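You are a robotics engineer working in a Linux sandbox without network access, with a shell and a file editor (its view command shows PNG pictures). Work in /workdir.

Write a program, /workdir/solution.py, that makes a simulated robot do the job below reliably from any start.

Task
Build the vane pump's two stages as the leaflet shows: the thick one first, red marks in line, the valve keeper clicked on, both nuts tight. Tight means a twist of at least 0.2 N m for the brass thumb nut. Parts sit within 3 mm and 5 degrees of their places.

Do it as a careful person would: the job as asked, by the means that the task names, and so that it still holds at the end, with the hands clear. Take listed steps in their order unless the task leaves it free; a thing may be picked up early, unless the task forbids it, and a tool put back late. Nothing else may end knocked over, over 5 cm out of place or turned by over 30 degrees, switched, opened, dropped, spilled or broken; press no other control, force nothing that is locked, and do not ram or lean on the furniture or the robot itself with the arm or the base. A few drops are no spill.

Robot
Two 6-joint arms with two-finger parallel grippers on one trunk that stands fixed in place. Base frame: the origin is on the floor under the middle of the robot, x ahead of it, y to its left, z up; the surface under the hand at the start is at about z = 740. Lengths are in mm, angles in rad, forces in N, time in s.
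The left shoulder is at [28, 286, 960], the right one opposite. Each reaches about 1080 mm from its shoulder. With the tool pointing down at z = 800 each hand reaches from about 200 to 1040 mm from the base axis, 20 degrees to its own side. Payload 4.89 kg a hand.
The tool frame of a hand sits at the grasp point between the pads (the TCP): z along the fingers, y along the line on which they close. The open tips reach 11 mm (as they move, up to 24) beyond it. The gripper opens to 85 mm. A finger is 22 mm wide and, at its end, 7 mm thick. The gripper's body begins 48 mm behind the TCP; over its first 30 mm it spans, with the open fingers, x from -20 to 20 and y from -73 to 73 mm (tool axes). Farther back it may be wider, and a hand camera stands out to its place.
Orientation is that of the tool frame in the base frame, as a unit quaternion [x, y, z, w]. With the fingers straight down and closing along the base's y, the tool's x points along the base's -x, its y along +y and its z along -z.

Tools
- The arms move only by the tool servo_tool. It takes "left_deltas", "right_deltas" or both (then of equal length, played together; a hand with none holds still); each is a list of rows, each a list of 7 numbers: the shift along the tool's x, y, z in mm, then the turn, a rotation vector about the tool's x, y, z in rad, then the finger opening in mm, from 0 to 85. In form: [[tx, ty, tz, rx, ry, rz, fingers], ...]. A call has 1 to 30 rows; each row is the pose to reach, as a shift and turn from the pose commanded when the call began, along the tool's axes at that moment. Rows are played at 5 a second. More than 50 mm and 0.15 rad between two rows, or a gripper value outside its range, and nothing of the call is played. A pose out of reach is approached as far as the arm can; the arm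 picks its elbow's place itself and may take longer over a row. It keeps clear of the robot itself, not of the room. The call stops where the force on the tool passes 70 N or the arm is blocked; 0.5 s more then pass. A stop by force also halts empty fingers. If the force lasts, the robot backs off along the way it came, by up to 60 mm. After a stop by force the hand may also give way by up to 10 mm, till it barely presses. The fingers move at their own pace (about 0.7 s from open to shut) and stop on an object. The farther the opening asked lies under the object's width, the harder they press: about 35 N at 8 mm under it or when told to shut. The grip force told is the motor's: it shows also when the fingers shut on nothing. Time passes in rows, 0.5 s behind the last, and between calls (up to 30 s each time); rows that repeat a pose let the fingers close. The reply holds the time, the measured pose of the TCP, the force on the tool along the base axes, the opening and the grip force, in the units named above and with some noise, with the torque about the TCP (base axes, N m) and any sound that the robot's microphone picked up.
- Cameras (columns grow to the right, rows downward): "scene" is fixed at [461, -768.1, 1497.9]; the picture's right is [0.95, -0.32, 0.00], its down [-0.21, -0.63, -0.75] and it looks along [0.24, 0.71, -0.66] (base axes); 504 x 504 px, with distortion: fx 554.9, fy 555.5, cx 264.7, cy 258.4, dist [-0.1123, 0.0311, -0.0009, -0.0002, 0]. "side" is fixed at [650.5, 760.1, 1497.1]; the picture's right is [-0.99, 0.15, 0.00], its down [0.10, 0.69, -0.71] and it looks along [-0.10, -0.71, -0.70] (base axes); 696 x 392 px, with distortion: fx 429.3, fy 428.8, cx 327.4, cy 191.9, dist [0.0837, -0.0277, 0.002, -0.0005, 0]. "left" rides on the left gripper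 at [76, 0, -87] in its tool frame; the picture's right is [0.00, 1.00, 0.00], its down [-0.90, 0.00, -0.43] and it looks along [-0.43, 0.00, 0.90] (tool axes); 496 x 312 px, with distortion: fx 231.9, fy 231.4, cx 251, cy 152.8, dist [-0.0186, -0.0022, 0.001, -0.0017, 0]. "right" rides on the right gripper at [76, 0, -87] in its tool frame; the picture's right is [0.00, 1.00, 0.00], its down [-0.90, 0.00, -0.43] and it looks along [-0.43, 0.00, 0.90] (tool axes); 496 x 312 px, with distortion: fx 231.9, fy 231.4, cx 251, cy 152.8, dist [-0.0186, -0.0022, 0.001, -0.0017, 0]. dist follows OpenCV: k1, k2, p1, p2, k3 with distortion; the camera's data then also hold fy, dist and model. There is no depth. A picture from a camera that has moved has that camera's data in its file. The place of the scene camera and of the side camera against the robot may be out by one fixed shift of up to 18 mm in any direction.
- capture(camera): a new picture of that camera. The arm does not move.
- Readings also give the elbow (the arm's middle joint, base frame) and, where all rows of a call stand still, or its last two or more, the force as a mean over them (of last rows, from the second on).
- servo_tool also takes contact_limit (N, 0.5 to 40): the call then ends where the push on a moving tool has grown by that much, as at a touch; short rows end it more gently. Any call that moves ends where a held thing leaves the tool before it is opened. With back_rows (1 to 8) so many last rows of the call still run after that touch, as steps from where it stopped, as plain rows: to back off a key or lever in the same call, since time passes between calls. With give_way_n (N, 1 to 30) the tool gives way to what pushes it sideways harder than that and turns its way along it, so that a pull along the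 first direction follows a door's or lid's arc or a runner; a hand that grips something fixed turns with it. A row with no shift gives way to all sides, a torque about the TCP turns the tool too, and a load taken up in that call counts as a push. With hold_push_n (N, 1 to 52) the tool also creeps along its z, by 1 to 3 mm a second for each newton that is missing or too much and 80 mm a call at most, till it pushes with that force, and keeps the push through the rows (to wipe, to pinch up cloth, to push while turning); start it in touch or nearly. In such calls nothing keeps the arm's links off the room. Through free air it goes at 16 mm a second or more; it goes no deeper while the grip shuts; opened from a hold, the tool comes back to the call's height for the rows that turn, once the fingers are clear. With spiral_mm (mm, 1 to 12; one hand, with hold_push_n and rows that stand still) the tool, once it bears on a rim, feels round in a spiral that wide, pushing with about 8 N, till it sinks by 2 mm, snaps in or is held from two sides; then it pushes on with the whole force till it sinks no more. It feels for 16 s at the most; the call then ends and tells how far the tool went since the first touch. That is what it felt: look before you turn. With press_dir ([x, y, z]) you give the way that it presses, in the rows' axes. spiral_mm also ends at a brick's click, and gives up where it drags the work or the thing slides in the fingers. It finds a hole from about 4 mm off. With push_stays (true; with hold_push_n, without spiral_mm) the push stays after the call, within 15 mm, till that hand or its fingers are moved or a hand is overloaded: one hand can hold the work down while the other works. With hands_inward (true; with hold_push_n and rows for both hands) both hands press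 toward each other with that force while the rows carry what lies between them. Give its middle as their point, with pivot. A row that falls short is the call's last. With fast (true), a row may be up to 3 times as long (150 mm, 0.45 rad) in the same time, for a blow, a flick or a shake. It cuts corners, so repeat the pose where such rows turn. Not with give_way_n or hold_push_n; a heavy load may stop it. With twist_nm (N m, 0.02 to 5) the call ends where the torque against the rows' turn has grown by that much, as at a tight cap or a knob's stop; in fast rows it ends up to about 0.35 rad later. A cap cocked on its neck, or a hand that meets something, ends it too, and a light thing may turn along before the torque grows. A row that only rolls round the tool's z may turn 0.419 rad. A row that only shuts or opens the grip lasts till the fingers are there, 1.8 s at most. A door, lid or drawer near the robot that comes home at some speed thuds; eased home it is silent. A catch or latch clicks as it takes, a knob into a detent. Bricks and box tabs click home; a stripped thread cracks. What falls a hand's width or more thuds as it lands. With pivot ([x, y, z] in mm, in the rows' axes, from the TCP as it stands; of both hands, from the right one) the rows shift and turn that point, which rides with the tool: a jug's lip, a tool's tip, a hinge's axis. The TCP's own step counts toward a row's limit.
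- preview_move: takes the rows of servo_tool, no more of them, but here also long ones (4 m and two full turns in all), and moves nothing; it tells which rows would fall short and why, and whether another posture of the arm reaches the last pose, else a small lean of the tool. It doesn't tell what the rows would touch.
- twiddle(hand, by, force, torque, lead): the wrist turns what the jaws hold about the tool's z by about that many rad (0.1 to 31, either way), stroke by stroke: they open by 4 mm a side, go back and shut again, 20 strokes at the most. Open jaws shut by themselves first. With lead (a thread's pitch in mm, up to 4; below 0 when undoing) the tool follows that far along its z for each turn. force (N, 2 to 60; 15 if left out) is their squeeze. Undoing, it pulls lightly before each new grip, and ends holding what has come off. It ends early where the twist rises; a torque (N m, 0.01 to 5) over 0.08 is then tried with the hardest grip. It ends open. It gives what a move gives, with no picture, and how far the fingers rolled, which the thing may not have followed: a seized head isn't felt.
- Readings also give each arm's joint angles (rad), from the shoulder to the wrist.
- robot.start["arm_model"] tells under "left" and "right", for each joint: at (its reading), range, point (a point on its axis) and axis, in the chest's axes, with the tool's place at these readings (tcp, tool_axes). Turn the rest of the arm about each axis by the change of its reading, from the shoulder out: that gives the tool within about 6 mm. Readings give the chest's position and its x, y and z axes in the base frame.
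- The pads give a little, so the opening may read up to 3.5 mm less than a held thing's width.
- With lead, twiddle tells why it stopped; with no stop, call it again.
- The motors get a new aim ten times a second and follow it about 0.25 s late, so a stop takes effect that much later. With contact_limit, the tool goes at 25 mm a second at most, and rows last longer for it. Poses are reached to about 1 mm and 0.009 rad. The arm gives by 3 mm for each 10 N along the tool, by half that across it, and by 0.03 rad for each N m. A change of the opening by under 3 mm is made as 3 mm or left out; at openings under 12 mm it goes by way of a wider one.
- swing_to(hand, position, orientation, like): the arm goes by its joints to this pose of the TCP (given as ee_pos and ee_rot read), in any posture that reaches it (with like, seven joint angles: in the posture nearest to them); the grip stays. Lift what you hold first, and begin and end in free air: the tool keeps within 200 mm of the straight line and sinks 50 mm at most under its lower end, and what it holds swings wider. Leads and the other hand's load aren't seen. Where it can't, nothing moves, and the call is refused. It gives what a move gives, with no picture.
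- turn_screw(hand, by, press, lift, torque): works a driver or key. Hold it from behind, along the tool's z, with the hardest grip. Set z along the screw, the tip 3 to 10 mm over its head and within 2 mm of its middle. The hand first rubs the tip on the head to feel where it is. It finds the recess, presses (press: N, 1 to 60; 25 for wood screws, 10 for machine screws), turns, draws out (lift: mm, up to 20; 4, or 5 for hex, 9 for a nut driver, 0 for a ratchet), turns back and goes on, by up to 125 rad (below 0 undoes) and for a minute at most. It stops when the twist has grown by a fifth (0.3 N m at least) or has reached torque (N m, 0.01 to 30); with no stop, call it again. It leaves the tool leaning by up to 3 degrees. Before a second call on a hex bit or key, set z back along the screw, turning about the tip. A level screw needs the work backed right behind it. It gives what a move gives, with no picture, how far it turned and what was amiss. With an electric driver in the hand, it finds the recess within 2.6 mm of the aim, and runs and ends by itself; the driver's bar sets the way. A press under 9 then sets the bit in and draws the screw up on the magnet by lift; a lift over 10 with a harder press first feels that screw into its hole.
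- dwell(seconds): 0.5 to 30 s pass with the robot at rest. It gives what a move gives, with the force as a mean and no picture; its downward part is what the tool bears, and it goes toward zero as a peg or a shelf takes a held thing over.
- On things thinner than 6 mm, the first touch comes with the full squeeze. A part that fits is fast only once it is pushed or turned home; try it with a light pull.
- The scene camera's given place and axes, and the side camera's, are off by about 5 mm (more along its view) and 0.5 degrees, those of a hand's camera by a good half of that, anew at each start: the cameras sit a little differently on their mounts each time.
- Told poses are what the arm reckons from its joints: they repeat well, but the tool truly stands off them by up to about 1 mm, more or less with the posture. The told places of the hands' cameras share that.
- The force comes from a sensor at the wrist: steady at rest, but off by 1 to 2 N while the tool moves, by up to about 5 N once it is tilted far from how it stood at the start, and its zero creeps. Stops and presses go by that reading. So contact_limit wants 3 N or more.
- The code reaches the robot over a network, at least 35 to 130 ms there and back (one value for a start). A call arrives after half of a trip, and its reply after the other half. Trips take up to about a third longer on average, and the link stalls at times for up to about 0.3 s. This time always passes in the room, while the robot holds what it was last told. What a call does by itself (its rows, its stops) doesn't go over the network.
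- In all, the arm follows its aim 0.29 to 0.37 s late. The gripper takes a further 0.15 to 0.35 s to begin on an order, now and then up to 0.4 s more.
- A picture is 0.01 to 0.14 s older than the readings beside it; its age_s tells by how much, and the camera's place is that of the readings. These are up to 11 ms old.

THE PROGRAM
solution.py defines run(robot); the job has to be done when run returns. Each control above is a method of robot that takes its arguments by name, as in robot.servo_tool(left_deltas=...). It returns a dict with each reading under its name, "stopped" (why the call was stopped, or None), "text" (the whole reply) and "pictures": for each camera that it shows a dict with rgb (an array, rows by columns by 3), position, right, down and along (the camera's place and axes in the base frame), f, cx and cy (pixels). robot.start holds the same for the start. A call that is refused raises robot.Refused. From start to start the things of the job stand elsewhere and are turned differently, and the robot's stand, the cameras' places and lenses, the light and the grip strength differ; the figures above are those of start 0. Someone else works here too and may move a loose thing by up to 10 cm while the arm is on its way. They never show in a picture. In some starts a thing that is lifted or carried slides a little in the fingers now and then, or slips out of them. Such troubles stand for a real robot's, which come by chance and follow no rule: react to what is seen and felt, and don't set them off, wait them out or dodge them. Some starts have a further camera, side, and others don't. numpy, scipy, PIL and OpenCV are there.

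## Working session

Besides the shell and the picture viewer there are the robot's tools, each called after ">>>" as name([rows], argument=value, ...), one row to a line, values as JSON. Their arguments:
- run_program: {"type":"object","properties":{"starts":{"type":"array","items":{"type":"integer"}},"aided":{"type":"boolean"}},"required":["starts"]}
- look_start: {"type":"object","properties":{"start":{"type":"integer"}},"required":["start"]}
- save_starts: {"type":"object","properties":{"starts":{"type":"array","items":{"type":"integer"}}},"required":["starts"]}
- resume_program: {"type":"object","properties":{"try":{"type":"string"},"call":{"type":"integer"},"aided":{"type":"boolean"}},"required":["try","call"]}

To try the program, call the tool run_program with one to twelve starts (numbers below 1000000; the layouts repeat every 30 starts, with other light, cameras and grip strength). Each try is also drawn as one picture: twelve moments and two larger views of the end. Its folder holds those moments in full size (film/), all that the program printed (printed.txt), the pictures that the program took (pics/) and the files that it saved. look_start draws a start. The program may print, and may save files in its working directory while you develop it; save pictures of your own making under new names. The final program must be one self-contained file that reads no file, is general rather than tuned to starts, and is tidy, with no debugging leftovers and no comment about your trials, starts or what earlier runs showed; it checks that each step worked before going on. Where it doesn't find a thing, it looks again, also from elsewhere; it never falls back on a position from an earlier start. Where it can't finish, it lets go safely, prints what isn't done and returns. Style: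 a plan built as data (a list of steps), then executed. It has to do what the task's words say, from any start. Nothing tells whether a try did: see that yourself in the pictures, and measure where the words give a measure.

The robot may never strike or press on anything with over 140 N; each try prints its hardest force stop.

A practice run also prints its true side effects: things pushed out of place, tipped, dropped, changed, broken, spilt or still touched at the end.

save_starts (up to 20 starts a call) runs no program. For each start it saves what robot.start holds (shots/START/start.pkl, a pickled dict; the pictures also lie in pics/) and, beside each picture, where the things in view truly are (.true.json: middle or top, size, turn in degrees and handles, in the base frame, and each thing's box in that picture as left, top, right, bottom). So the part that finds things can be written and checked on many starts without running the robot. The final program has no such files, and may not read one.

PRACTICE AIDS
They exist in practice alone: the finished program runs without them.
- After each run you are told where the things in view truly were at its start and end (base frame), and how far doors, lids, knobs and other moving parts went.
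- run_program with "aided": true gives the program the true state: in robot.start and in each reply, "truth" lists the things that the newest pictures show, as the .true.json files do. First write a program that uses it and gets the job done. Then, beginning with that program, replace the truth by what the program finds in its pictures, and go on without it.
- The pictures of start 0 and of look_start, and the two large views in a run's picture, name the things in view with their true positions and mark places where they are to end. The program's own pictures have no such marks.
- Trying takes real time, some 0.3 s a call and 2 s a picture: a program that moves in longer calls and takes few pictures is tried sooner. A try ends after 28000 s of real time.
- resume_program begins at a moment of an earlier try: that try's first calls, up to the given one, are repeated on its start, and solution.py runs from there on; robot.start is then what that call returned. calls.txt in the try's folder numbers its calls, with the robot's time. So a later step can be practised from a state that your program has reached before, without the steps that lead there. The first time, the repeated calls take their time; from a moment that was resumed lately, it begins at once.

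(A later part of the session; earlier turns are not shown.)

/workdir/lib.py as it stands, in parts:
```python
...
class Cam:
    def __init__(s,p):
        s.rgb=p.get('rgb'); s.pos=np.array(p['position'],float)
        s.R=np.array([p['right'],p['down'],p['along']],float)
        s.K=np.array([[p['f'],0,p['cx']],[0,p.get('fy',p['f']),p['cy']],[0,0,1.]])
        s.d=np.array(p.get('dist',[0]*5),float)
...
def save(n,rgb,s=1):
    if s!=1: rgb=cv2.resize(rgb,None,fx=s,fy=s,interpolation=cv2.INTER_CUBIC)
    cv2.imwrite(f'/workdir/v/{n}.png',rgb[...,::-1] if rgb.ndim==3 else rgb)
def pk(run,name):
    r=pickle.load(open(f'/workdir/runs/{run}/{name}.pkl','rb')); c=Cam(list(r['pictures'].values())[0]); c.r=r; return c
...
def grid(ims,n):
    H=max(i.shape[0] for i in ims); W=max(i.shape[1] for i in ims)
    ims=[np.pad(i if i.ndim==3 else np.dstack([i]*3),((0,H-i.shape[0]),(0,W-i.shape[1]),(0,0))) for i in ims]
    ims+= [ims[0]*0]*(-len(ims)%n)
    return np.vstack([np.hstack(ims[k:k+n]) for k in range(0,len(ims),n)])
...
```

View /workdir/v/b.png

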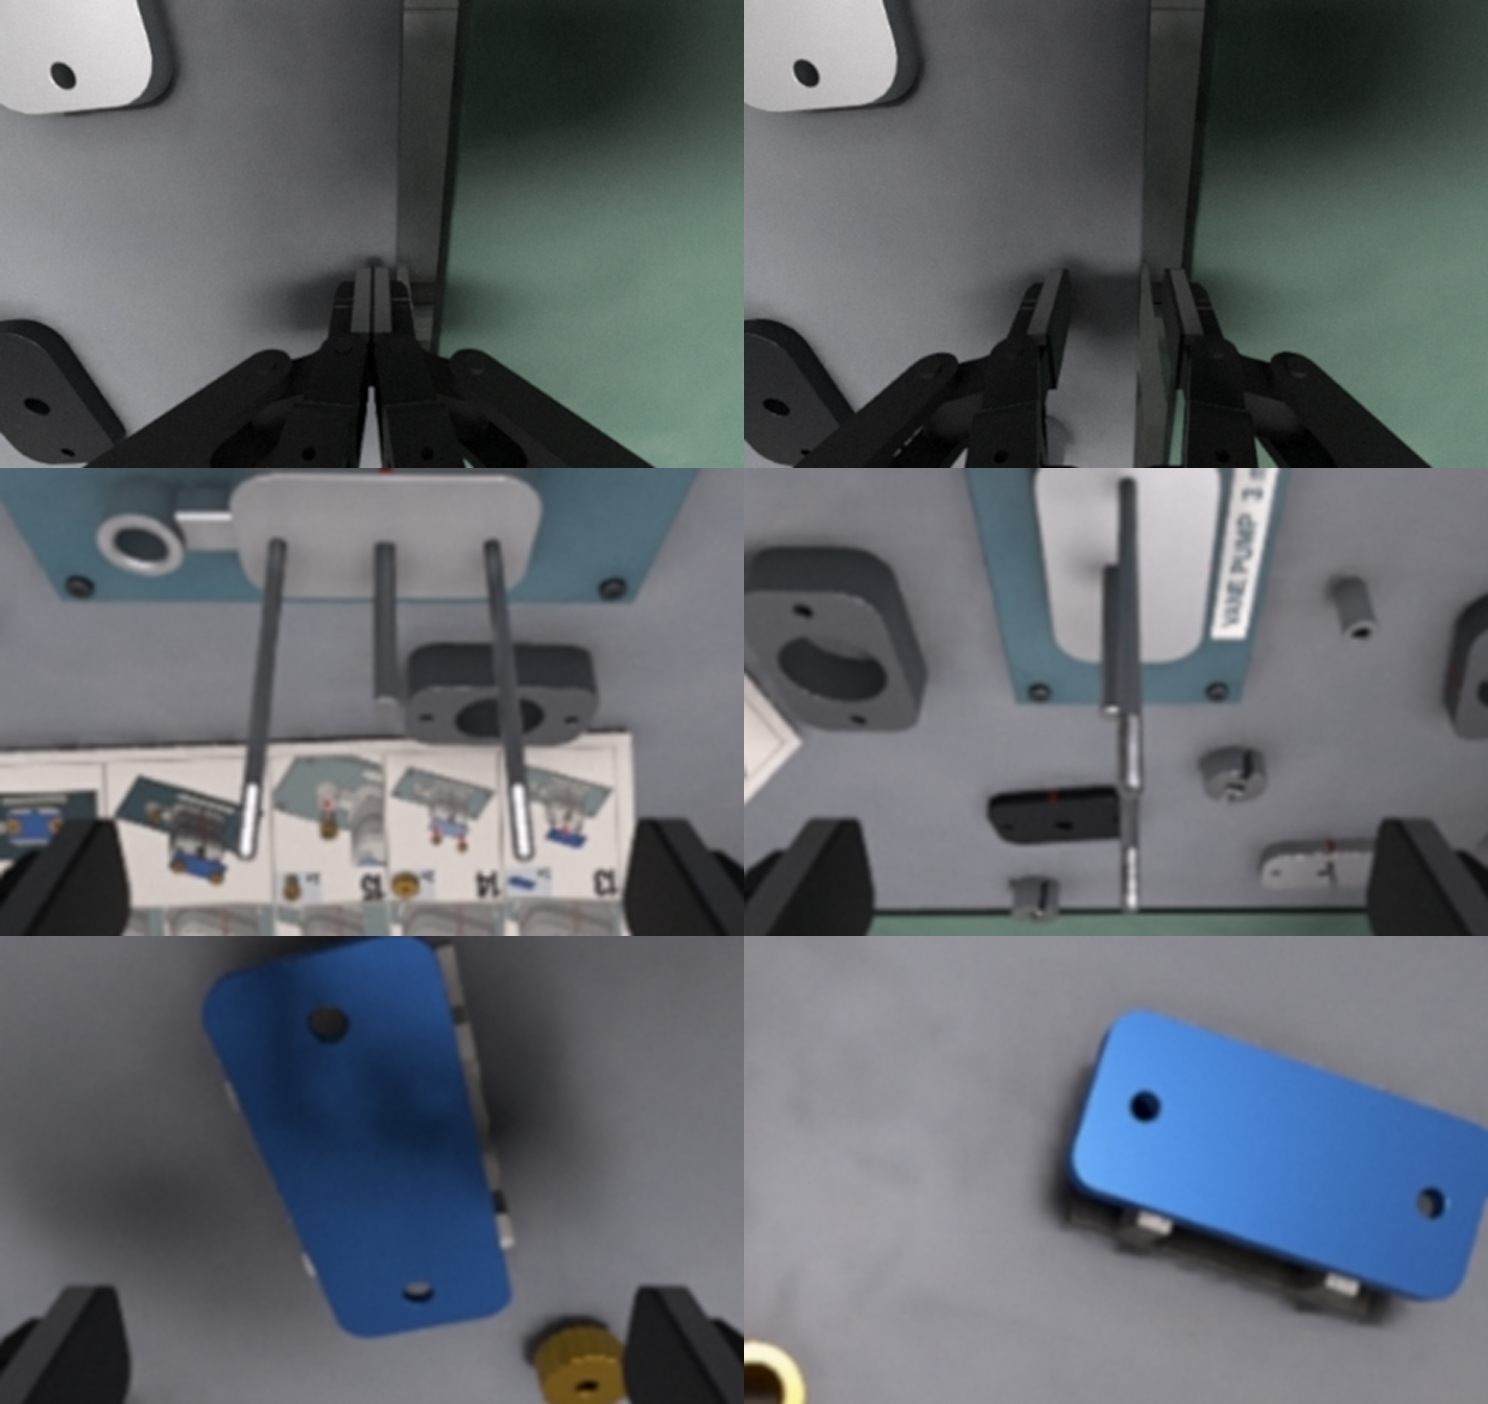

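```bash
cd /workdir; df -h . | tail -1; mkdir -p src; cat > src/10_geom.py <<'EOF'
import itertools
from dataclasses import dataclass, field
from functools import cache, cached_property
from typing import NamedTuple

import cv2
import numpy as np
from numpy.linalg import inv, norm
from scipy import fft, ndimage
from scipy.spatial.transform import Rotation

TABLE = 740.0
X, Y, Z = np.eye(3)


# ---------------------------------------------------------------- poses (4 x 4 matrices)

def shift(x=0.0, y=0.0, z=0.0):
    pose = np.eye(4)
    pose[:3, 3] = x, y, z
    return pose


def turn(vector):
    pose = np.eye(4)
    pose[:3, :3] = Rotation.from_rotvec(vector).as_matrix()
    return pose


def placed(x, y, z, yaw=0.0):
    return shift(x, y, z) @ turn(yaw * Z)


def carry(pose, points):
    return np.asarray(points, float) @ pose[:3, :3].T + pose[:3, 3]


def nudged(pose, twist, about):
    """The pose, turned about a point and shifted, both along the base axes."""
    return shift(*(about + twist[:3])) @ turn(twist[3:]) @ shift(*-about) @ pose


def turn_of(pose):
    return Rotation.from_matrix(pose[:3, :3]).as_rotvec()


def yaw_of(pose):
    return np.arctan2(pose[1, 0], pose[0, 0])


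def wrap(angle):
    return (angle + np.pi) % (2 * np.pi) - np.pi


def unit(vector):
    return vector / (norm(vector, axis=-1, keepdims=True) + 1e-9)


DOWN = turn(np.pi * Y)


# ---------------------------------------------------------------- shapes

class Solid(NamedTuple):
    """A prism along z: a rectangle of half sizes a, b whose corners have the radius r."""
    a: float
    b: float
    r: float
    z0: float
    z1: float
    x: float = 0.0
    y: float = 0.0

    def across(self, points):
        """Signed distance from the outline, seen along z."""
        u = abs(points[..., 0] - self.x) - self.a + self.r
        v = abs(points[..., 1] - self.y) - self.b + self.r
        return np.hypot(u.clip(0), v.clip(0)) + np.maximum(u, v).clip(None, 0) - self.r

    def farthest(self, direction):
        return (self.x, self.y) + np.sign(direction) * (self.a - self.r, self.b - self.r) + self.r * direction

    def corners(self):
        return np.array(list(itertools.product(
            (self.x - self.a, self.x + self.a), (self.y - self.b, self.y + self.b), (self.z0, self.z1))))

    def hides(self, points, eye):
        way = eye - points + 1e-9
        low, high = self.corners()[[0, -1]]
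        first, second = (low + 0.05 - points) / way, (high - 0.05 - points) / way
        enter = np.minimum(first, second).max(1).clip(0)
        leave = np.maximum(first, second).min(1).clip(None, 1)
        along = np.linspace(enter, leave, 7)[..., None]
        return (enter < leave) & (self.across(points + along * way).min(0) < -0.1)


def disc(r, z0, z1, x=0.0, y=0.0):
    return Solid(r, r, r, z0, z1, x, y)


def block(x0, x1, y0, y1, z0, z1):
    return Solid(abs(x1 - x0) / 2, abs(y1 - y0) / 2, 0.3, z0, z1, (x0 + x1) / 2, (y0 + y1) / 2)


@cache
def outline(solid):
    """Evenly spaced points of a solid's outline, and the outward directions there."""
    angles = (np.arange(200) + 0.5) * np.pi / 100
    path = solid.farthest(np.c_[np.cos(angles), np.sin(angles)])
    path = np.vstack([path, path[:1]])
    length = np.r_[0, norm(np.diff(path, axis=0), axis=1).cumsum()]
    count = 4 * round(np.sqrt(length[-1]) * 1.1)
    at = (np.arange(count) + 0.5) * length[-1] / count
    points = np.c_[np.interp(at, length, path[:, 0]), np.interp(at, length, path[:, 1])]
    outward = np.c_[[solid.across(points + step) - solid.across(points - step) for step in 0.05 * np.eye(2)]].T
    return points, unit(outward)


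@dataclass(frozen=True)
class Shape:
    """Solids, and holes or prints of which only the rims are seen."""
    solids: tuple
    holes: tuple = ()
    notches: tuple = ()

    @cached_property
    def height(self):
        return max(solid.z1 for solid in self.solids)

    @cached_property
    def middle(self):
        return np.array([0, 0, self.solids[0].z1 / 2])

    @cached_property
    def radius(self):
        return max(np.hypot(abs(s.x) + s.a - s.r, abs(s.y) + s.b - s.r) + s.r for s in self.solids)

    @cached_property
    def rims(self):
        """Each rim's solid, points, outward directions and whether a wall stands under it."""
        rims = []
        for solid in self.solids + self.holes + self.notches:
            points, outward = outline(solid)
            keep = np.ones(len(points), bool)
            if solid in self.notches:
                keep = self.solids[0].across(points) < -0.7
            elif solid in self.solids:
                for notch in self.notches:
                    keep &= notch.across(points) > 0.7
            rims.append((solid, points[keep], outward[keep], solid in self.solids))
        return rims

    def edges(self, eye):
        """Points and directions of the edges that an eye at this place sees."""
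        points, along = [], []
        for solid, rim, outward, walled in self.rims:
            sight = eye[:2] - rim
            wall = (sight * outward).sum(1) * (solid.z1 - solid.z0) * walled
            broad = wall > 1.8 * norm(eye - (solid.x, solid.y, solid.z1))
            for z, facing in ((solid.z1, eye[2] > solid.z1), (solid.z0, eye[2] < solid.z0)):
                keep = broad | facing
                points.append(np.c_[rim, np.full(len(rim), z)][keep])
                along.append(np.c_[-outward[:, 1], outward[:, 0], np.zeros(len(rim))][keep])
            if broad.any():
                count = max(2, round(np.sqrt(solid.z1 - solid.z0) * 1.5))
                heights = solid.z0 + (np.arange(count) + 0.5) / count * (solid.z1 - solid.z0)
                for side in (1, -1):
                    flank = np.array([solid.x, solid.y])
                    for _ in range(3):
                        flank = solid.farthest(unit(flank - eye[:2])[::-1] * (side, -side))
                    points.append(np.c_[np.tile(flank, (count, 1)), heights])
                    along.append(np.tile(Z, (count, 1)))
        points, along = np.vstack(points), np.vstack(along)
        seen = ~self.hides(points, eye)
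        return points[seen], along[seen]

    def hides(self, points, eye):
        return np.any([solid.hides(points, eye) for solid in self.solids], axis=0)


class Body(NamedTuple):
    shape: Shape
    pose: np.ndarray

    @property
    def middle(self):
        return carry(self.pose, self.shape.middle)

    def hides(self, points, eye):
        back = inv(self.pose)
        return self.shape.hides(carry(back, points), carry(back, eye))


def tip_reach(opening):
    """How far the finger tips reach beyond the TCP; they swing on an arc."""
    return np.sqrt(57.15 ** 2 - (opening / 2 - 5.1) ** 2) - 32.2


@cache
def gripper(opening):
    """The hand in its tool frame: pads, fingers, links, body, wrist and, last, the camera."""
    tip, half = tip_reach(opening), opening / 2
    fingers = [block(-wide, wide, side * half, side * (half + thick), back, front)
               for wide, thick, back, front in ((11, 7, tip - 12, tip), (11, 14, tip - 36, tip - 12),
                                                (14, 32, -48, tip - 36))
               for side in (1, -1)]
    return Shape((*fingers, block(-20, 20, -73, 73, -78, -48), Solid(38, 60, 36, -170, -78),
                  block(38, 100, -24, 24, -125, -70)))
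EOF
cat > src/20_view.py <<'EOF'


# ---------------------------------------------------------------- pictures

class View:
    """A hand camera's picture with the hand's state when it was taken."""

    def __init__(self, hand, picture):
        self.hand, self.tool, self.rgb = hand, hand.pose, picture["rgb"]
        self.fingers = Body(Shape(gripper(round(hand.opening)).solids[:-2]), hand.pose)
        self.told = shift(*picture["position"])
        self.told[:3, :3] = Rotation.from_matrix(np.c_[picture["right"], picture["down"], picture["along"]]).as_matrix()
        self.focal = np.array([picture["f"], picture.get("fy", picture["f"])])
        self.centre = np.array([picture["cx"], picture["cy"]])
        self.dist = np.array(picture.get("dist", [0.0] * 5), float)

    @property
    def pose(self):
        return self.told @ self.hand.mount

    @property
    def eye(self):
        return self.pose[:3, 3]

    def project(self, points):
        local = carry(inv(self.pose), points)
        depth = local[..., 2].clip(1)
        x, y = (local[..., 0] / depth).clip(-2, 2), (local[..., 1] / depth).clip(-2, 2)
        k1, k2, p1, p2, k3 = self.dist
        r = x * x + y * y
        scale = 1 + r * (k1 + r * (k2 + r * k3))
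        bent = np.stack([x * scale + 2 * p1 * x * y + p2 * (r + 2 * x * x),
                         y * scale + 2 * p2 * x * y + p1 * (r + 2 * y * y)], -1)
        return bent * self.focal + self.centre

    def inside(self, pixels):
        return ((pixels > 3) & (pixels < np.array(self.rgb.shape[1::-1]) - 4)).all(-1)

    def sees(self, points, others=()):
        seen = self.inside(self.project(points))
        for body in (self.fingers, *others):
            seen &= ~body.hides(points, self.eye)
        return seen

    @cached_property
    def smooth(self):
        return cv2.GaussianBlur(self.rgb.astype(np.float32), (0, 0), 0.6)

    @cached_property
    def faint(self):
        """For each pixel, the slope of brightness that grain and soft shadows reach."""
        grey = self.smooth.mean(2)
        grain = np.median(abs(cv2.Sobel(grey, -1, 1, 0, scale=1 / 8)))
        return 2.0 * grain + 0.02 * cv2.GaussianBlur(grey, (0, 0), 2)

    @cached_property
    def grain_of_edges(self):
        """For each pixel, a vector of length 0 to 1 at twice the angle of the edge there."""
        gx, gy = (cv2.Sobel(self.smooth, -1, *order, scale=1 / 8) for order in ((1, 0), (0, 1)))
        xx, yy, xy = (gx * gx).mean(2), (gy * gy).mean(2), (gx * gy).mean(2)
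        power = xx + yy
        strongest = cv2.dilate(power, np.ones((5, 5), np.uint8))
        return np.dstack([yy - xx, -2 * xy]) / (0.7 * power + 0.3 * strongest + self.faint ** 2)[..., None]

    def edges(self, body, others=()):
        """The body's visible edge points in the base frame, and their directions."""
        points, along = body.shape.edges(carry(inv(body.pose), self.eye))
        points, along = carry(body.pose, points), along @ body.pose[:3, :3].T
        seen = self.sees(points, others)
        return points[seen], along[seen]

    def agreement(self, points, along):
        """How well the picture's edges run along the given ones, point by point."""
        pixels = self.project(points)
        way = unit(self.project(points + 0.2 * along) - pixels)
        found = sample(self.grain_of_edges, pixels)
        return found[..., 0] * (way[..., 0] ** 2 - way[..., 1] ** 2) + found[..., 1] * 2 * way[..., 0] * way[..., 1]

    def nearest_edges(self, pixels, normals, reach):
        """Distance along each normal to the best edge within reach, and how distinct that is."""
        steps = np.arange(-reach - 1, reach + 1.01, 0.25)
        strip = sample(self.smooth, pixels[:, None] + steps[:, None] * normals[:, None], cv2.INTER_CUBIC)
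        slope, steps = norm(strip[:, 4:] - strip[:, :-4], axis=2) / np.sqrt(3), steps[2:-2]
        before, at, after = slope[:, :-2], slope[:, 1:-1], slope[:, 2:]
        merit = at * ((at >= before) & (at >= after)) * np.exp(-(steps[1:-1] / reach) ** 2)
        best = np.arange(len(pixels)), merit.argmax(1)
        between = 0.5 * (before - after)[best] / np.minimum((before - 2 * at + after)[best], -1e-6)
        strength = at[best] ** 2 * (merit[best] > 0)
        return (steps[1:-1][best[1]] + 0.25 * between.clip(-1, 1),
                strength / (strength + 4 * sample(self.faint, pixels) ** 2 + 1e-6))


def sample(image, pixels, method=cv2.INTER_LINEAR):
    flat = pixels.reshape(-1, 2).astype(np.float32)
    padded = np.pad(flat, ((0, 1024 - len(flat) % 1024), (0, 0))).reshape(-1, 1024, 2)
    values = cv2.remap(image, padded, None, method).reshape(-1, *image.shape[2:])
    return values[:len(flat)].reshape(pixels.shape[:-1] + image.shape[2:])


def match(views, body, others=()):
    """The share of the body's edges that the views bear out."""
    found = np.concatenate([view.agreement(*view.edges(body, others)) for view in views])
    return found.sum() / max(len(found), 12)


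def freedom(shifts=(), turns=()):
    """The ways in which a pose may be out: shifts and turns, each as long as is likely."""
    return np.array([[*way, 0, 0, 0] for way in shifts] + [[0, 0, 0, *way] for way in turns], float).T


ON_TABLE = freedom((5 * X, 5 * Y, 0.3 * Z), (0.2 * Z,))
MOUNT_ERROR = np.array([3, 3, 3, 0.005, 0.005, 0.005])


def refine(views, body, free=ON_TABLE, others=(), reaches=(4, 3, 2, 1.5, 1.5), calibrate=False):
    """Draws the body's edges onto those of the views. With calibrate, the camera's mount gives too."""
    count = free.shape[1]
    state = np.zeros(count + 6 * calibrate)
    hand, start, mount = views[0].hand, body, views[0].hand.mount
    for reach in reaches:
        slopes, misses, weights = [], [], []
        for view in views:
            points, along = view.edges(body, others)
            pixels = view.project(points)
            normals = unit(view.project(points + 0.2 * along) - pixels)[:, ::-1] * (1, -1)
            miss, weight = view.nearest_edges(pixels, normals, reach)
            pull = np.stack([((view.project(points + 0.1 * axis) - pixels) * normals).sum(1) for axis in (X, Y, Z)], 1) * 10
            slope = np.c_[pull, np.cross(points - body.middle, pull)] @ free
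            if calibrate:
                axes = view.pose[:3, :3]
                slope = np.c_[slope, -np.c_[pull @ axes, np.cross(points - view.eye, pull) @ axes] * MOUNT_ERROR]
            slopes.append(slope), misses.append(miss), weights.append(weight)
        slope, miss, weight = np.vstack(slopes), np.concatenate(misses), np.concatenate(weights)
        step = np.zeros_like(state)
        for scale in reach * np.array([1, 0.5, 0.3, 0.25]):
            trust = weight / (1 + ((miss - slope @ step) / scale) ** 2) / reach ** 2 * 4
            step = np.linalg.solve(slope.T * trust @ slope + np.eye(len(state)), slope.T @ (trust * miss) - state)
        state += step
        body = Body(body.shape, nudged(start.pose, free @ state[:count], start.middle))
        if calibrate:
            hand.mount = mount @ nudged(np.eye(4), state[count:] * MOUNT_ERROR, np.zeros(3))
    return body
EOF
cat > src/30_parts.py <<'EOF'


# ---------------------------------------------------------------- the pump and its parts

STUD, STUD_TOP, SHAFT_Y, SHAFT_TOP, PIN_Y, PORT_X = 36.0, 138.0, 3.5, 92.0, -17.0, 82.0

BASE = Shape((Solid(50, 29, 16, 10, 28), disc(14, 10, 30, PORT_X), Solid(120, 55, 1, 9.9, 10, 15),
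              disc(2.9, 28, STUD_TOP, STUD), disc(2.9, 28, STUD_TOP, -STUD), Solid(3.5, 5, 2.5, 28, SHAFT_TOP, 0, SHAFT_Y)),
             (disc(9, 10, 30, PORT_X), block(-55, 55, -50.2, -35.8, 10, 10.3)))


def plate(height, hole, *more):
    return Shape((Solid(46, 29, 16, 0, height), *more),
                 (disc(3.7, 0, height, STUD), disc(3.7, 0, height, -STUD), hole))


def rotor(height):
    return Shape((disc(17.9, 0, height),), (Solid(4, 5.5, 3.2, 0, height),),
                 (block(7.8, 20, -3, 3, 0, height), block(-20, -7.8, -3, 3, 0, height)))


SHAPES = {
    "thick stator": plate(26, disc(22, 0, 26)),
    "thin stator": plate(18, disc(22, 0, 18)),
    "black middle plate": plate(10, disc(6.25, 0, 10, 0, SHAFT_Y)),
    "silver end plate": plate(12, disc(6.25, 0, 12, 0, SHAFT_Y), disc(2.5, 12, 30, 0, PIN_Y)),
    "thick rotor": rotor(25.6),
    "thin rotor": rotor(17.6),
    "long vane": Shape((block(-6, 6, -2.5, 2.5, 0, 25),)),
    "short vane": Shape((block(-6, 6, -2.5, 2.5, 0, 17),)),
    "exhaust valve": Shape((disc(6, 2, 11), disc(9.5, 0, 2)), (disc(3, 0, 11),)),
    "valve keeper": Shape((disc(7, 0, 12),)),
    "spacer sleeve": Shape((disc(7, 0, 26),), (disc(3.8, 0, 26),)),
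    "blue oil baffle": Shape((Solid(49, 22, 8, 0, 4),), (disc(3.7, 0, 4, STUD), disc(3.7, 0, 4, -STUD))),
    "brass thumb nut": Shape((disc(12.8, 0, 14),), (disc(3.3, 0, 14),)),
    "inlet strainer": Shape((disc(11, 22, 30), disc(8, 0, 22)), (disc(6.7, 0, 30),)),
}
EOF
cat > src/40_hand.py <<'EOF'


# ---------------------------------------------------------------- the arms

class Hand:
    """One arm with its gripper and its camera."""

    def __init__(self, robot, side):
        self.robot, self.side = robot, side
        self.sign = 1 if side == "left" else -1
        self.root = np.add(robot.start["chest position"], robot.start["arm_model"][side]["point"][0])
        self.mount = np.eye(4)
        self.pump = None
        self.read(robot.start)
        self.asked = min(self.opening, 85.0)

    def read(self, reply):
        side = self.side
        self.reply = reply
        self.pose = shift(*reply[f"{side}_ee_pos"])
        self.pose[:3, :3] = Rotation.from_quat(reply[f"{side}_ee_rot"]).as_matrix()
        self.opening = reply[f"{side}_grip_width"]
        self.force = np.array(reply.get(f"{side}_mean force", reply[f"{side}_ft_force"]))
        return reply

    @property
    def place(self):
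        return self.pose[:3, 3]

    def posture(self, pose):
        """For a tool pose: the way from shoulder to wrist, the arm's heading and the last joint's angle."""
        wrist = carry(pose, -242 * Z) - self.root
        heading = np.arctan2(wrist[1], wrist[0]) + self.sign * np.arcsin(min(1, 133.5 / norm(wrist[:2])))
        across = np.array([-np.sin(heading), np.cos(heading), 0])
        outward = unit(np.cross(pose[:3, 2], across))
        stretch = norm(wrist - 100 * outward - across * (wrist @ across))
        roll = np.arctan2(np.cross(outward, pose[:3, 0]) @ pose[:3, 2], -outward @ pose[:3, 0])
        return stretch, heading, roll

    def reaches(self, pose):
        stretch, _, roll = self.posture(pose)
        return 230 < stretch < 802 and abs(roll) < 2.9

    def play(self, poses, opening=None, **options):
        """One servo call through the given poses."""
        self.asked = self.asked if opening is None else float(np.clip(opening, 0, 85))
        steps = [inv(self.pose) @ pose for pose in poses]
        rows = [[*step[:3, 3].tolist(), *turn_of(step).tolist(), self.asked] for step in steps]
        return self.read(self.robot.servo_tool(**{f"{self.side}_deltas": rows}, **options))

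    def line(self, start, goal, stride):
        """Poses along a straight line; the tool turns the way that keeps the last joint in its range."""
        swing = sum(self.posture(goal)[1:]) - sum(self.posture(start)[1:])
        rest = turn_of(inv(turn(swing * Z) @ start) @ goal)
        way = goal[:3, 3] - start[:3, 3]
        count = int(max(norm(way) / stride, (abs(swing) + norm(rest)) / 0.135)) + 1
        poses = []
        for share in np.arange(1, count + 1) / count:
            pose = turn(share * swing * Z) @ start @ turn(share * rest)
            pose[:3, 3] = start[:3, 3] + share * way
            poses.append(pose)
        return poses

    def move(self, *goals, opening=None, stride=40.0, rest=1, **options):
        """Goes through the goals in straight lines. Tells why it stopped short, or None."""
        poses = [self.pose]
        for goal in goals:
            poses += self.line(poses[-1], goal, stride)
        poses = poses[1:] + poses[-1:] * rest
        while poses:
            turned = np.cumsum([norm(turn_of(inv(a) @ b)) for a, b in zip([self.pose] + poses, poses)])
            count = min(30, (turned < 2.4).sum())
            stopped = self.play(poses[:count], opening, **options)["stopped"]
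            if stopped:
                return stopped
            poses = poses[count:]
        return None

    def settle(self, goal):
        """Works off what a move has left of its goal."""
        for _ in range(3):
            if norm(self.place - goal[:3, 3]) < 0.2 and norm(turn_of(inv(self.pose) @ goal)) < 0.004:
                break
            self.move(goal)

    def grip(self, opening):
        self.play([self.pose] * 3, opening)

    def look(self):
        picture = self.read(self.robot.capture(camera=self.side))["pictures"][self.side]
        return View(self, picture)
EOF
cat > src/dev_rec.py <<'EOF'


# ---- development recorder
import pickle as _pickle


class _Rec:
    def __init__(self, robot):
        self._r, self.start, self.Refused, self.n = robot, robot.start, robot.Refused, 0
        self._f = open("rec.pkl", "wb")
        self._put("start", {}, robot.start)

    def _put(self, name, kw, reply):
        r = dict(reply)
        r["pictures"] = {k: dict(p, rgb=cv2.imencode(".png", p["rgb"])[1]) for k, p in reply.get("pictures", {}).items()}
        _pickle.dump((name, kw, r), self._f)
        self._f.flush()

    def note(self, label, **kw):
        _pickle.dump(("note", dict(kw, label=label), {}), self._f)

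    def __getattr__(self, name):
        fn = getattr(self._r, name)

        def call(**kw):
            reply = fn(**kw)
            self.n += 1
            self._put(name, kw, reply)
            return reply
        return call


_run = run


def run(robot):
    _run(_Rec(robot))
EOF
cat > src/x_exp1.py <<'EOF'


def P(*a):
    print(*[np.round(x, 2) if isinstance(x, (np.ndarray, float)) else x for x in a])


def extra(r):
    return [l for l in r["text"].split("\n") if not l.startswith(("left_", "right_", "chest", "time", "left joints", "right joints"))]


PUMP0 = placed(671, 20, 740, np.radians(-90.3))
MOUNTS = {"left": (2.05, -.95, -1.82, .00133, -.00039, -.00376), "right": (1.22, .46, 3.75, .00633, -.00195, -.0012)}
PUMPS = {"left": placed(671.7, 19.35, 740.85, np.radians(-90.26)), "right": placed(669.85, 20.96, 740.23, np.radians(-90.29))}
TR = {"thick stator": [(794, 77, 740, 89)], "thick rotor": [(742, 375, 740, -115)], "long vane": [(483, -172, 748, -73), (495, -210, 748, -73)],
      "thin stator": [(489, 97, 740, 104)], "thin rotor": [(610, 193, 740, -106)], "short vane": [(609, -363, 740, -20), (676, -195, 740, 0)],
      "black middle plate": [(712, 251, 740, 8)], "silver end plate": [(527, 326, 740, 4)], "exhaust valve": [(487, 0, 740, 0)],
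      "inlet strainer": [(808, -395, 740, 0)], "blue oil baffle": [(753, -270, 754, -108)], "spacer sleeve": [(578, 56, 740, 0), (666, -376, 740, 0)],
      "valve keeper": [(610, -221, 740, 0)], "brass thumb nut": [(565, -51, 740, 0), (742, -172, 740, 0)]}
HIGH = 950


def up(pose, z):
    return shift(0, 0, z - pose[2, 3]) @ pose


def travel(h, goal, **kw):
    s = h.move(up(h.pose, max(HIGH, h.place[2])), up(goal, HIGH), goal, **kw)
    if s: P("travel stopped", s)


def pick(h, name, k, tip, width, flip, dx=0, pitch=0, gap=12):
    x, y, z, yaw = TR[name][k]
    sh = SHAPES[name]
    body = Body(sh, placed(x + (1.8 if h.sign > 0 else 0), y, z + 0.7, np.radians(yaw)))
    G = placed(dx, 0, tip, np.pi * flip) @ turn(pitch * Y) @ DOWN @ shift(0, 0, -tip_reach(width))
    hov = shift(0, 0, sh.height - tip + 25) @ body.pose @ G
    travel(h, hov, opening=width + gap)
    h.robot.note("hover", name=name, pose=body.pose)
    v = h.look()
    b = refine([v], body, freedom((5 * X, 5 * Y, 0.3 * Z), (0.2 * Z,) if sh.solids[0].a != sh.solids[0].b or sh.notches else ()))
    P(name, "seen", b.pose[:3, 3], np.degrees(yaw_of(b.pose)), "match", match([v], b))
    goal = b.pose @ G
    h.move(shift(0, 0, sh.height - tip + 3) @ goal)
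    P(" descend", h.move(goal, stride=5, contact_limit=5, rest=1))
    h.settle(goal)
    P(" err", h.place - goal[:3, 3])
    h.robot.note("around", name=name, pose=b.pose)
    v = h.look()
    b2 = refine([v], b, freedom((2 * X, 2 * Y, 0.3 * Z), (0.05 * Z,) if sh.solids[0].a != sh.solids[0].b or sh.notches else ()))
    P(" again", b2.pose[:3, 3] - b.pose[:3, 3], "match", match([v], b2))
    h.grip(width - 9)
    P(" grip", h.opening, h.reply[h.side + "_finger_force"], h.force)
    H = inv(h.pose) @ b2.pose
    H[1, 3] = 0
    P(" lift", h.move(shift(0, 0, 30) @ h.pose, stride=10), h.opening, h.force)
    return inhand(h, name, H)


def inhand(h, name, H):
    sh = SHAPES[name]
    h.robot.note("held", name=name, H=H)
    v = h.look()
    ax = h.pose[:3, :3].T
    b = refine([v], Body(sh, h.pose @ H), freedom((1 * ax[0], .2 * ax[1], .5 * ax[2]), (0.01 * ax[1], 0.005 * ax[2])), reaches=(3, 2, 1.5, 1.5))
    H2 = inv(h.pose) @ b.pose
    P(" in hand", H[:3, 3], "->", H2[:3, 3], np.degrees(turn_of(H2 @ inv(H))), "match", match([v], b))
    return H2


def lower(h, goal, limit=6, stride=4):
    s = h.move(goal, stride=stride, contact_limit=limit, rest=2)
    P(" lower", "STOP" if s else "free", h.place - goal[:3, 3], h.force, h.reply[h.side + "_moment"], extra(h.reply) if not s else "")
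    return s


def put(h, name, H, seat, entry, stop, opening):
    target = h.pump @ seat
    goal = target @ inv(H)
    above = shift(0, 0, entry - seat[2, 3] + 4) @ goal
    travel(h, above)
    H = inhand(h, name, H)
    goal = target @ inv(H)
    h.settle(shift(0, 0, entry - seat[2, 3] + 3) @ goal)
    P(" above", (h.place - goal[:3, 3]), h.force)
    if not lower(h, shift(0, 0, max(stop, entry - seat[2, 3] - 6)) @ goal, stride=2):
        lower(h, shift(0, 0, stop) @ goal)
    if opening:
        let_go(h, name, target, opening)


def let_go(h, name, target, opening):
    h.grip(opening)
    P(" open", h.opening, h.force, extra(h.reply))
    h.move(up(h.pose, 740 + STUD_TOP + 35), stride=15)
    h.robot.note("placed", name=name, pose=target)
    v = h.look()
    for t in h.reply.get("truth", []):
        if t["name"] == name: P("   truth", t["centre"], t["yaw"], t["tilt"], t["foot_top_z"])
    P(" call", h.robot.n)


def hands(robot):
    L, R = Hand(robot, "left"), Hand(robot, "right")
    for h in (L, R):
        h.mount = nudged(np.eye(4), np.array(MOUNTS[h.side]), np.zeros(3)); h.pump = PUMPS[h.side]
    return L, R


def park(h):
    h.move(up(h.pose, max(HIGH, h.place[2])), shift(400, 480 * h.sign, 1000) @ DOWN)
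EOF
cat > src/x_run.py <<'EOF'


def run(robot):
    L, R = hands(robot)
    park(R)
    H = pick(L, "thick stator", 0, 15, 58, 1)
    put(L, "thick stator", H, placed(0, 0, 28), STUD_TOP, -2, 70)
    H = pick(L, "thick rotor", 0, 17, 36, 1)
    put(L, "thick rotor", H, placed(0, SHAFT_Y, 28), SHAFT_TOP, 10.5, 44)
    park(L)
    H = pick(R, "long vane", 0, 16, 5, 0, dx=-4.5)
    put(R, "long vane", H, placed(-14.3, SHAFT_Y, 28), 54, 11.5, 14)
EOF
cat src/10_geom.py src/20_view.py src/30_parts.py src/40_hand.py src/x_exp1.py src/x_run.py src/dev_rec.py > solution.py
cat > dev.py <<'EOF'
import pickle, cv2, numpy as np, glob
from lib import grid, save
def load(run):
    run=glob.glob(f'/workdir/runs/{run}*')[0]; out=[]
    with open(run+'/rec.pkl','rb') as f:
        while True:
            try: n,kw,r=pickle.load(f)
            except (EOFError,pickle.UnpicklingError): break
            for p in r.get('pictures',{}).values(): p['rgb']=cv2.imdecode(p['rgb'],1)
            out.append((n,kw,r))
    return out
class Fake:
    def __init__(s,start): s.start=start
def overlay(v,bodies,size=110,s=3,ctr=None,others=(),gain=1):
    im=cv2.resize(np.clip(v.rgb*float(gain),0,255).astype(np.uint8),None,fx=s,fy=s,interpolation=cv2.INTER_CUBIC)
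    for b,col in zip(bodies,[(255,0,0),(0,255,0),(0,255,255)]*20):
        for u,w in v.project(v.edges(b,others)[0]): cv2.circle(im,(int(((u+.5)*s-.5)*8),int(((w+.5)*s-.5)*8)),6,col,-1,cv2.LINE_AA,3)
    c=v.project(bodies[0].middle) if ctr is None else ctr
    return cv2.getRectSubPix(im,(int(size*s),int(size*s)),(float(c[0]*s),float(c[1]*s)))
EOF
python - <<'EOF'
import solution as S, numpy as np
from lib import *
class F: start=start(0)
L,R=S.hands(F)
for h in (L,R): print(h.posture(h.pose), F.start[h.side+'_joint angles'])
for h in (L,R):
    V=[]
    for k in (0,2,4):
        c=pk('006_start0',h.side+str(k)); h.read(c.r); V.append(S.View(h,c.r['pictures'][h.side])); print(h.posture(h.pose), c.r[h.side+'_joint angles'])
    h.mount=np.eye(4)
    b=S.refine(V,S.Body(S.BASE,S.PUMP0),S.freedom((5*S.X,5*S.Y,1*S.Z),(.1*S.Z,)),reaches=(8,6,4,3,2,1.5,1.5),calibrate=True)
    print(b.pose[:3,3],np.degrees(S.yaw_of(b.pose)),h.mount[:3,3],S.turn_of(h.mount),S.match(V,b))
EOF
```

```text
/dev/vda        252G  1.6G   80G   2% /
(np.float64(534.244215132891), np.float64(-0.23842891432741348), np.float64(0.2384306912088443)) [0.237, 0.096, 0.0, 1.717, 1.815, 1.571, 0.237]
(np.float64(501.8800161930995), np.float64(0.11037132594761284), np.float64(-0.10837219462643545)) [0.11, -0.042, 0.0, 1.822, 1.782, 1.567, 0.108]Traceback (most recent call last):
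  File "<stdin>", line 9, in <module>
  File "/workdir/solution.py", line 407, in read
    self.pose = shift(*reply[f"{side}_ee_pos"])
                       ~~~~~^^^^^^^^^^^^^^^^^^
KeyError: 'left_ee_pos'
```

```bash
cd /workdir; python - <<'EOF'
import re
s=open('src/40_hand.py').read()
s=s.replace('''        picture = self.read(self.robot.capture(camera=self.side))["pictures"][self.side]
        return View(self, picture)''','''        return View(self, self.robot.capture(camera=self.side)["pictures"][self.side])''')
open('src/40_hand.py','w').write(s)
EOF
cat > mk.sh <<'EOF'
cat src/10_geom.py src/20_view.py src/30_parts.py src/40_hand.py src/x_exp1.py src/x_run.py src/dev_rec.py > solution.py
EOF
sh mk.sh; python - <<'EOF'
import solution as S, numpy as np
from lib import *
class F: start=start(0)
L,R=S.hands(F)
for h in (L,R):
    V=[]
    for k,y in ((0,-1.57),(2,0),(4,1.57)):
        c=pk('006_start0',h.side+str(k)); h.pose=S.placed(672,19,910,y)@S.DOWN; V.append(S.View(h,c.r['pictures'][h.side])); print(h.posture(h.pose))
    h.mount=np.eye(4)
    b=S.refine(V,S.Body(S.BASE,S.PUMP0),S.freedom((5*S.X,5*S.Y,1*S.Z),(.1*S.Z,)),reaches=(8,6,4,3,2,1.5,1.5),calibrate=True)
    print(b.pose[:3,3],np.degrees(S.yaw_of(b.pose)),h.mount[:3,3],S.turn_of(h.mount),S.match(V,b))
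print(c.r.keys())
EOF
```

```text
(np.float64(648.4383744092833), np.float64(-0.39673764357541325), np.float64(-1.1732623564245868))
(np.float64(648.4383744092833), np.float64(-0.39673764357541325), np.float64(0.39673764357541325))
(np.float64(648.4383744092833), np.float64(-0.39673764357541325), np.float64(1.9667376435754131))
[671.69793424  19.34058722 739.91303936] -90.072065174907 [ 1.63571146 -0.06978504 -1.18007583] [0.00363888 0.00244413 0.00076965] 0.6429531848903893
(np.float64(669.2354718249796), np.float64(0.4439997476909684), np.float64(-2.0139997476909683))
(np.float64(669.2354718249796), np.float64(0.4439997476909684), np.float64(-0.4439997476909684))
(np.float64(669.2354718249796), np.float64(0.4439997476909684), np.float64(1.1260002523090316))
[669.79067467  20.90936853 740.23277109] -90.2112355942075 [0.79951642 2.47865568 3.5386456 ] [0.00118255 0.00357511 0.0014638 ] 0.6534134488098166
dict_keys(['stopped', 'text', 'taken', 'pictures'])
```

```bash
cd /workdir; cat > t1.py <<'EOF'
import solution as S, numpy as np
from lib import *
from dev import *
class F: start=start(0)
L,R=S.hands(F)
np.set_printoptions(precision=2,suppress=True)
for h in (L,R):
    V=[]
    for k in range(11):
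        c=pk('006_start0',h.side+str(k)); v=S.View(h,c.r['pictures'][h.side]); 
        n=np.eye(4); n[:3,:3]=np.c_[[0,1,0],[-.902,0,-.431],[-.431,0,.902]]; n[:3,3]=[76,0,-87]
        h.pose=v.told@np.linalg.inv(n); V.append(S.View(h,c.r['pictures'][h.side]))
    for sub in (range(11),(0,2,4),(0,2,4,5,7),(0,1,2,3,4),(0,2,4,8),(0,2,4,9),(0,4,8,9),(0,2,4,5,7,8,9)):
        h.mount=np.eye(4); W=[V[i] for i in sub]
        b=S.refine(W,S.Body(S.BASE,S.PUMP0),S.freedom((5*S.X,5*S.Y,1*S.Z),(.1*S.Z,)),reaches=(8,6,4,3,2,1.5,1.5,1.2),calibrate=True)
        print(b.pose[:3,3],np.degrees(S.yaw_of(b.pose)).round(2),h.mount[:3,3],S.turn_of(h.mount)*1000,S.match(W,b).round(2),'at tip',S.carry(h.mount,[0,20,130])-[0,20,130])
    save(h.side,grid([overlay(V[i],[b],200,3.5) for i in (0,2,8,9)],2))
EOF
python t1.py
```

```text
[671.72  19.33 741.07] -90.25 [ 1.96  0.3  -2.08] [2.93 0.72 3.93] 0.63 at tip [ 1.97 -0.08 -2.02]
[671.7   19.35 739.93] -90.08 [ 1.65 -0.09 -1.16] [3.53 2.4  0.78] 0.64 at tip [ 1.94 -0.55 -1.09]
[671.71  19.35 739.84] -90.06 [ 1.7  -0.31 -0.99] [2.6  2.13 0.73] 0.64 at tip [ 1.96 -0.65 -0.94]
[671.69  19.36 739.87] -90.05 [ 1.62 -0.17 -1.03] [3.23 2.49 0.53] 0.64 at tip [ 1.93 -0.59 -0.97]
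[671.71  19.37 741.2 ] -90.29 [ 1.99  0.36 -2.14] [3.21 0.54 4.33] 0.64 at tip [ 1.98 -0.06 -2.07]
[671.7   19.3  741.04] -90.27 [ 1.88  0.37 -2.24] [3.47 1.16 3.63] 0.64 at tip [ 1.96 -0.08 -2.17]
[671.71  19.31 741.15] -90.33 [ 2.09  0.38 -2.16] [3.25 0.16 4.71] 0.63 at tip [ 2.01 -0.05 -2.09]
[671.72  19.32 741.14] -90.32 [ 2.1   0.24 -2.12] [2.62 0.05 4.74] 0.63 at tip [ 2.01 -0.1  -2.07]
[669.84  20.94 740.45] -90.21 [1.1  1.78 3.58] [-1.66  2.52  0.68] 0.64 at tip [1.41 2.   3.54]
[669.8   20.91 740.24] -90.22 [0.82 2.4  3.59] [0.88 3.49 1.39] 0.65 at tip [1.25 2.29 3.61]
[669.83  20.95 740.28] -90.21 [0.81 2.16 3.73] [-0.4   3.61  1.18] 0.64 at tip [1.25 2.21 3.72]
[669.82  20.87 740.26] -90.21 [0.94 2.23 3.61] [0.26 2.99 1.1 ] 0.65 at tip [1.31 2.2  3.61]
[669.81  20.92 739.85] -90.26 [0.99 1.88 4.18] [-0.43  2.73  1.74] 0.65 at tip [1.31 1.94 4.17]
[669.78  20.82 740.62] -90.11 [0.78 2.41 3.2 ] [ 0.2   4.05 -0.75] 0.65 at tip [1.32 2.38 3.21]
[669.82  20.79 740.33] -90.22 [1.02 2.04 3.61] [-0.16  2.76  0.93] 0.65 at tip [1.35 2.06 3.61]
[669.84  20.87 740.39] -90.23 [0.98 1.93 3.66] [-1.01  2.95  1.16] 0.64 at tip [1.34 2.06 3.64]
```

View /workdir/v/right.png

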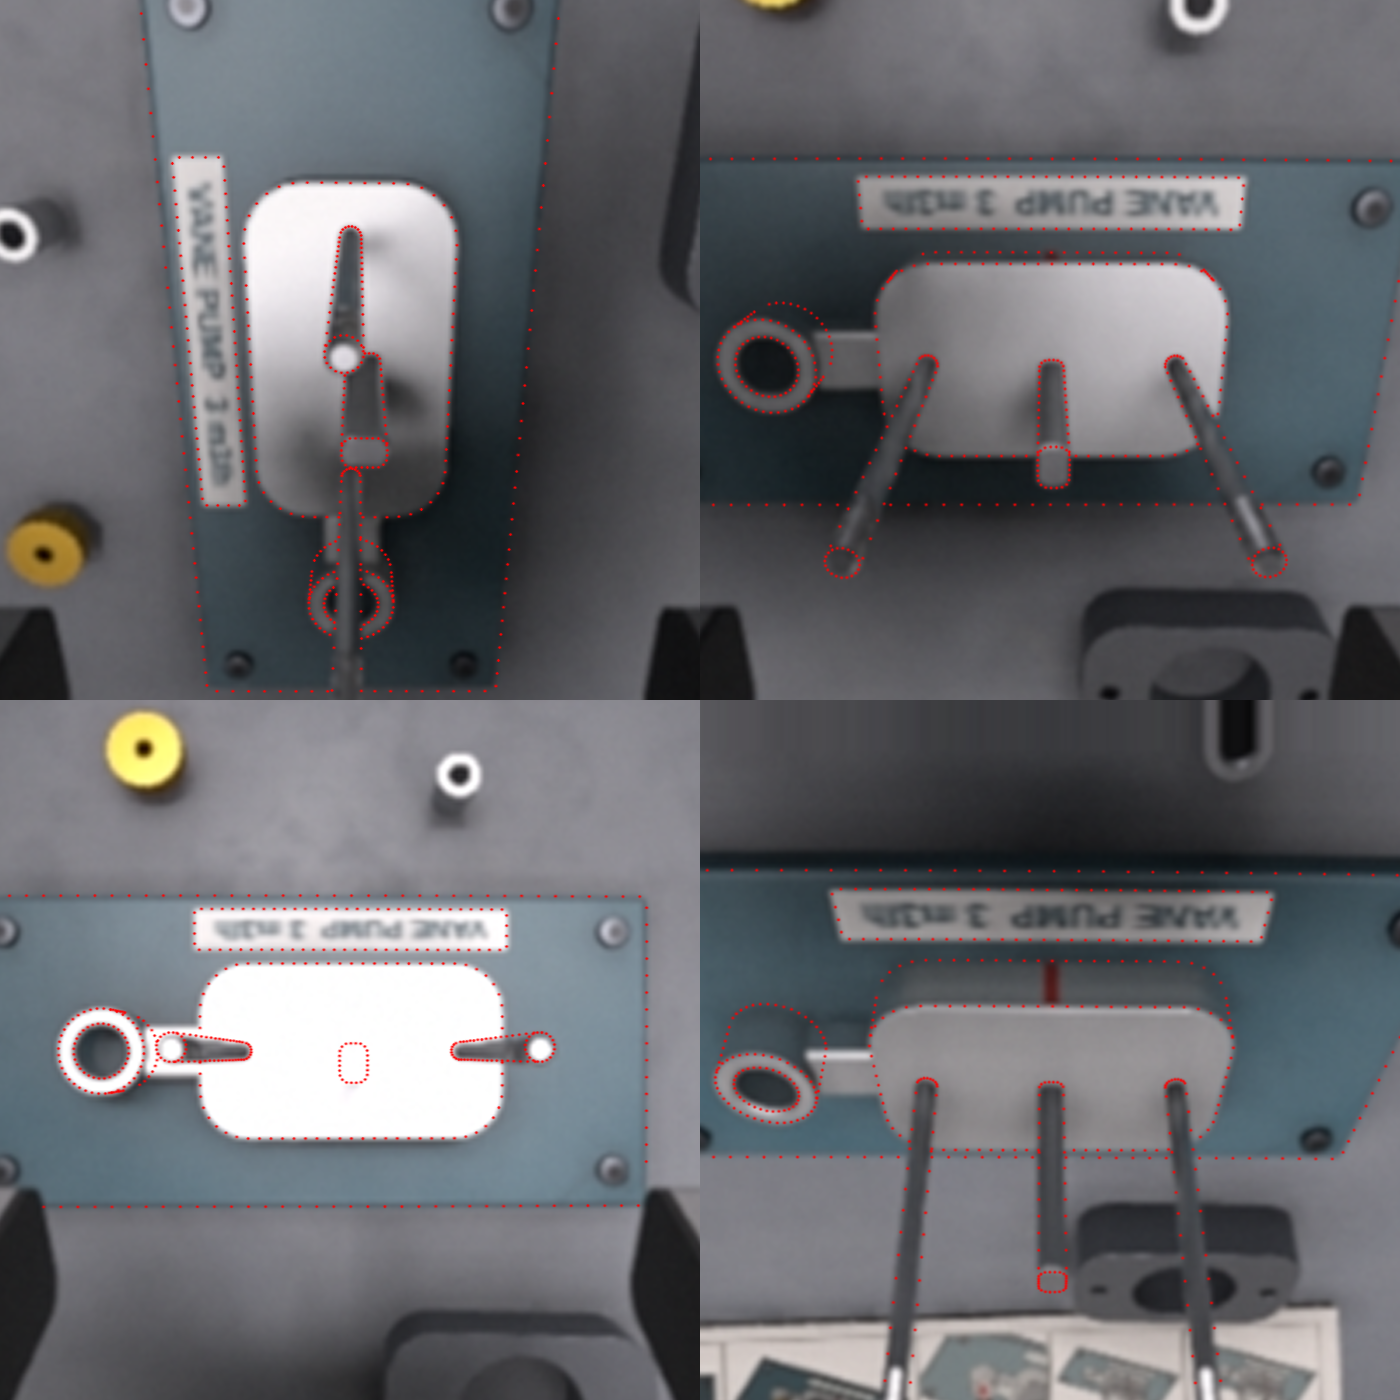

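```bash
cd /workdir; python - <<'EOF'
import re
s=open('src/x_exp1.py').read()
s=re.sub(r'MOUNTS = .*\nPUMPS = .*\n','''MOUNTS = {"left": (1.96, .3, -2.08, .00293, .00072, .00393), "right": (1.1, 1.78, 3.58, -.00166, .00252, .00068)}
PUMPS = {"left": placed(671.72, 19.33, 741.07, np.radians(-90.25)), "right": placed(669.84, 20.94, 740.45, np.radians(-90.21))}
''',s)
open('src/x_exp1.py','w').write(s)
EOF
sed -i 's/138.0, 3.5, 92.0/138.0, 3.5, 91.0/' src/30_parts.py; sh mk.sh
```

```text
(no output)
```

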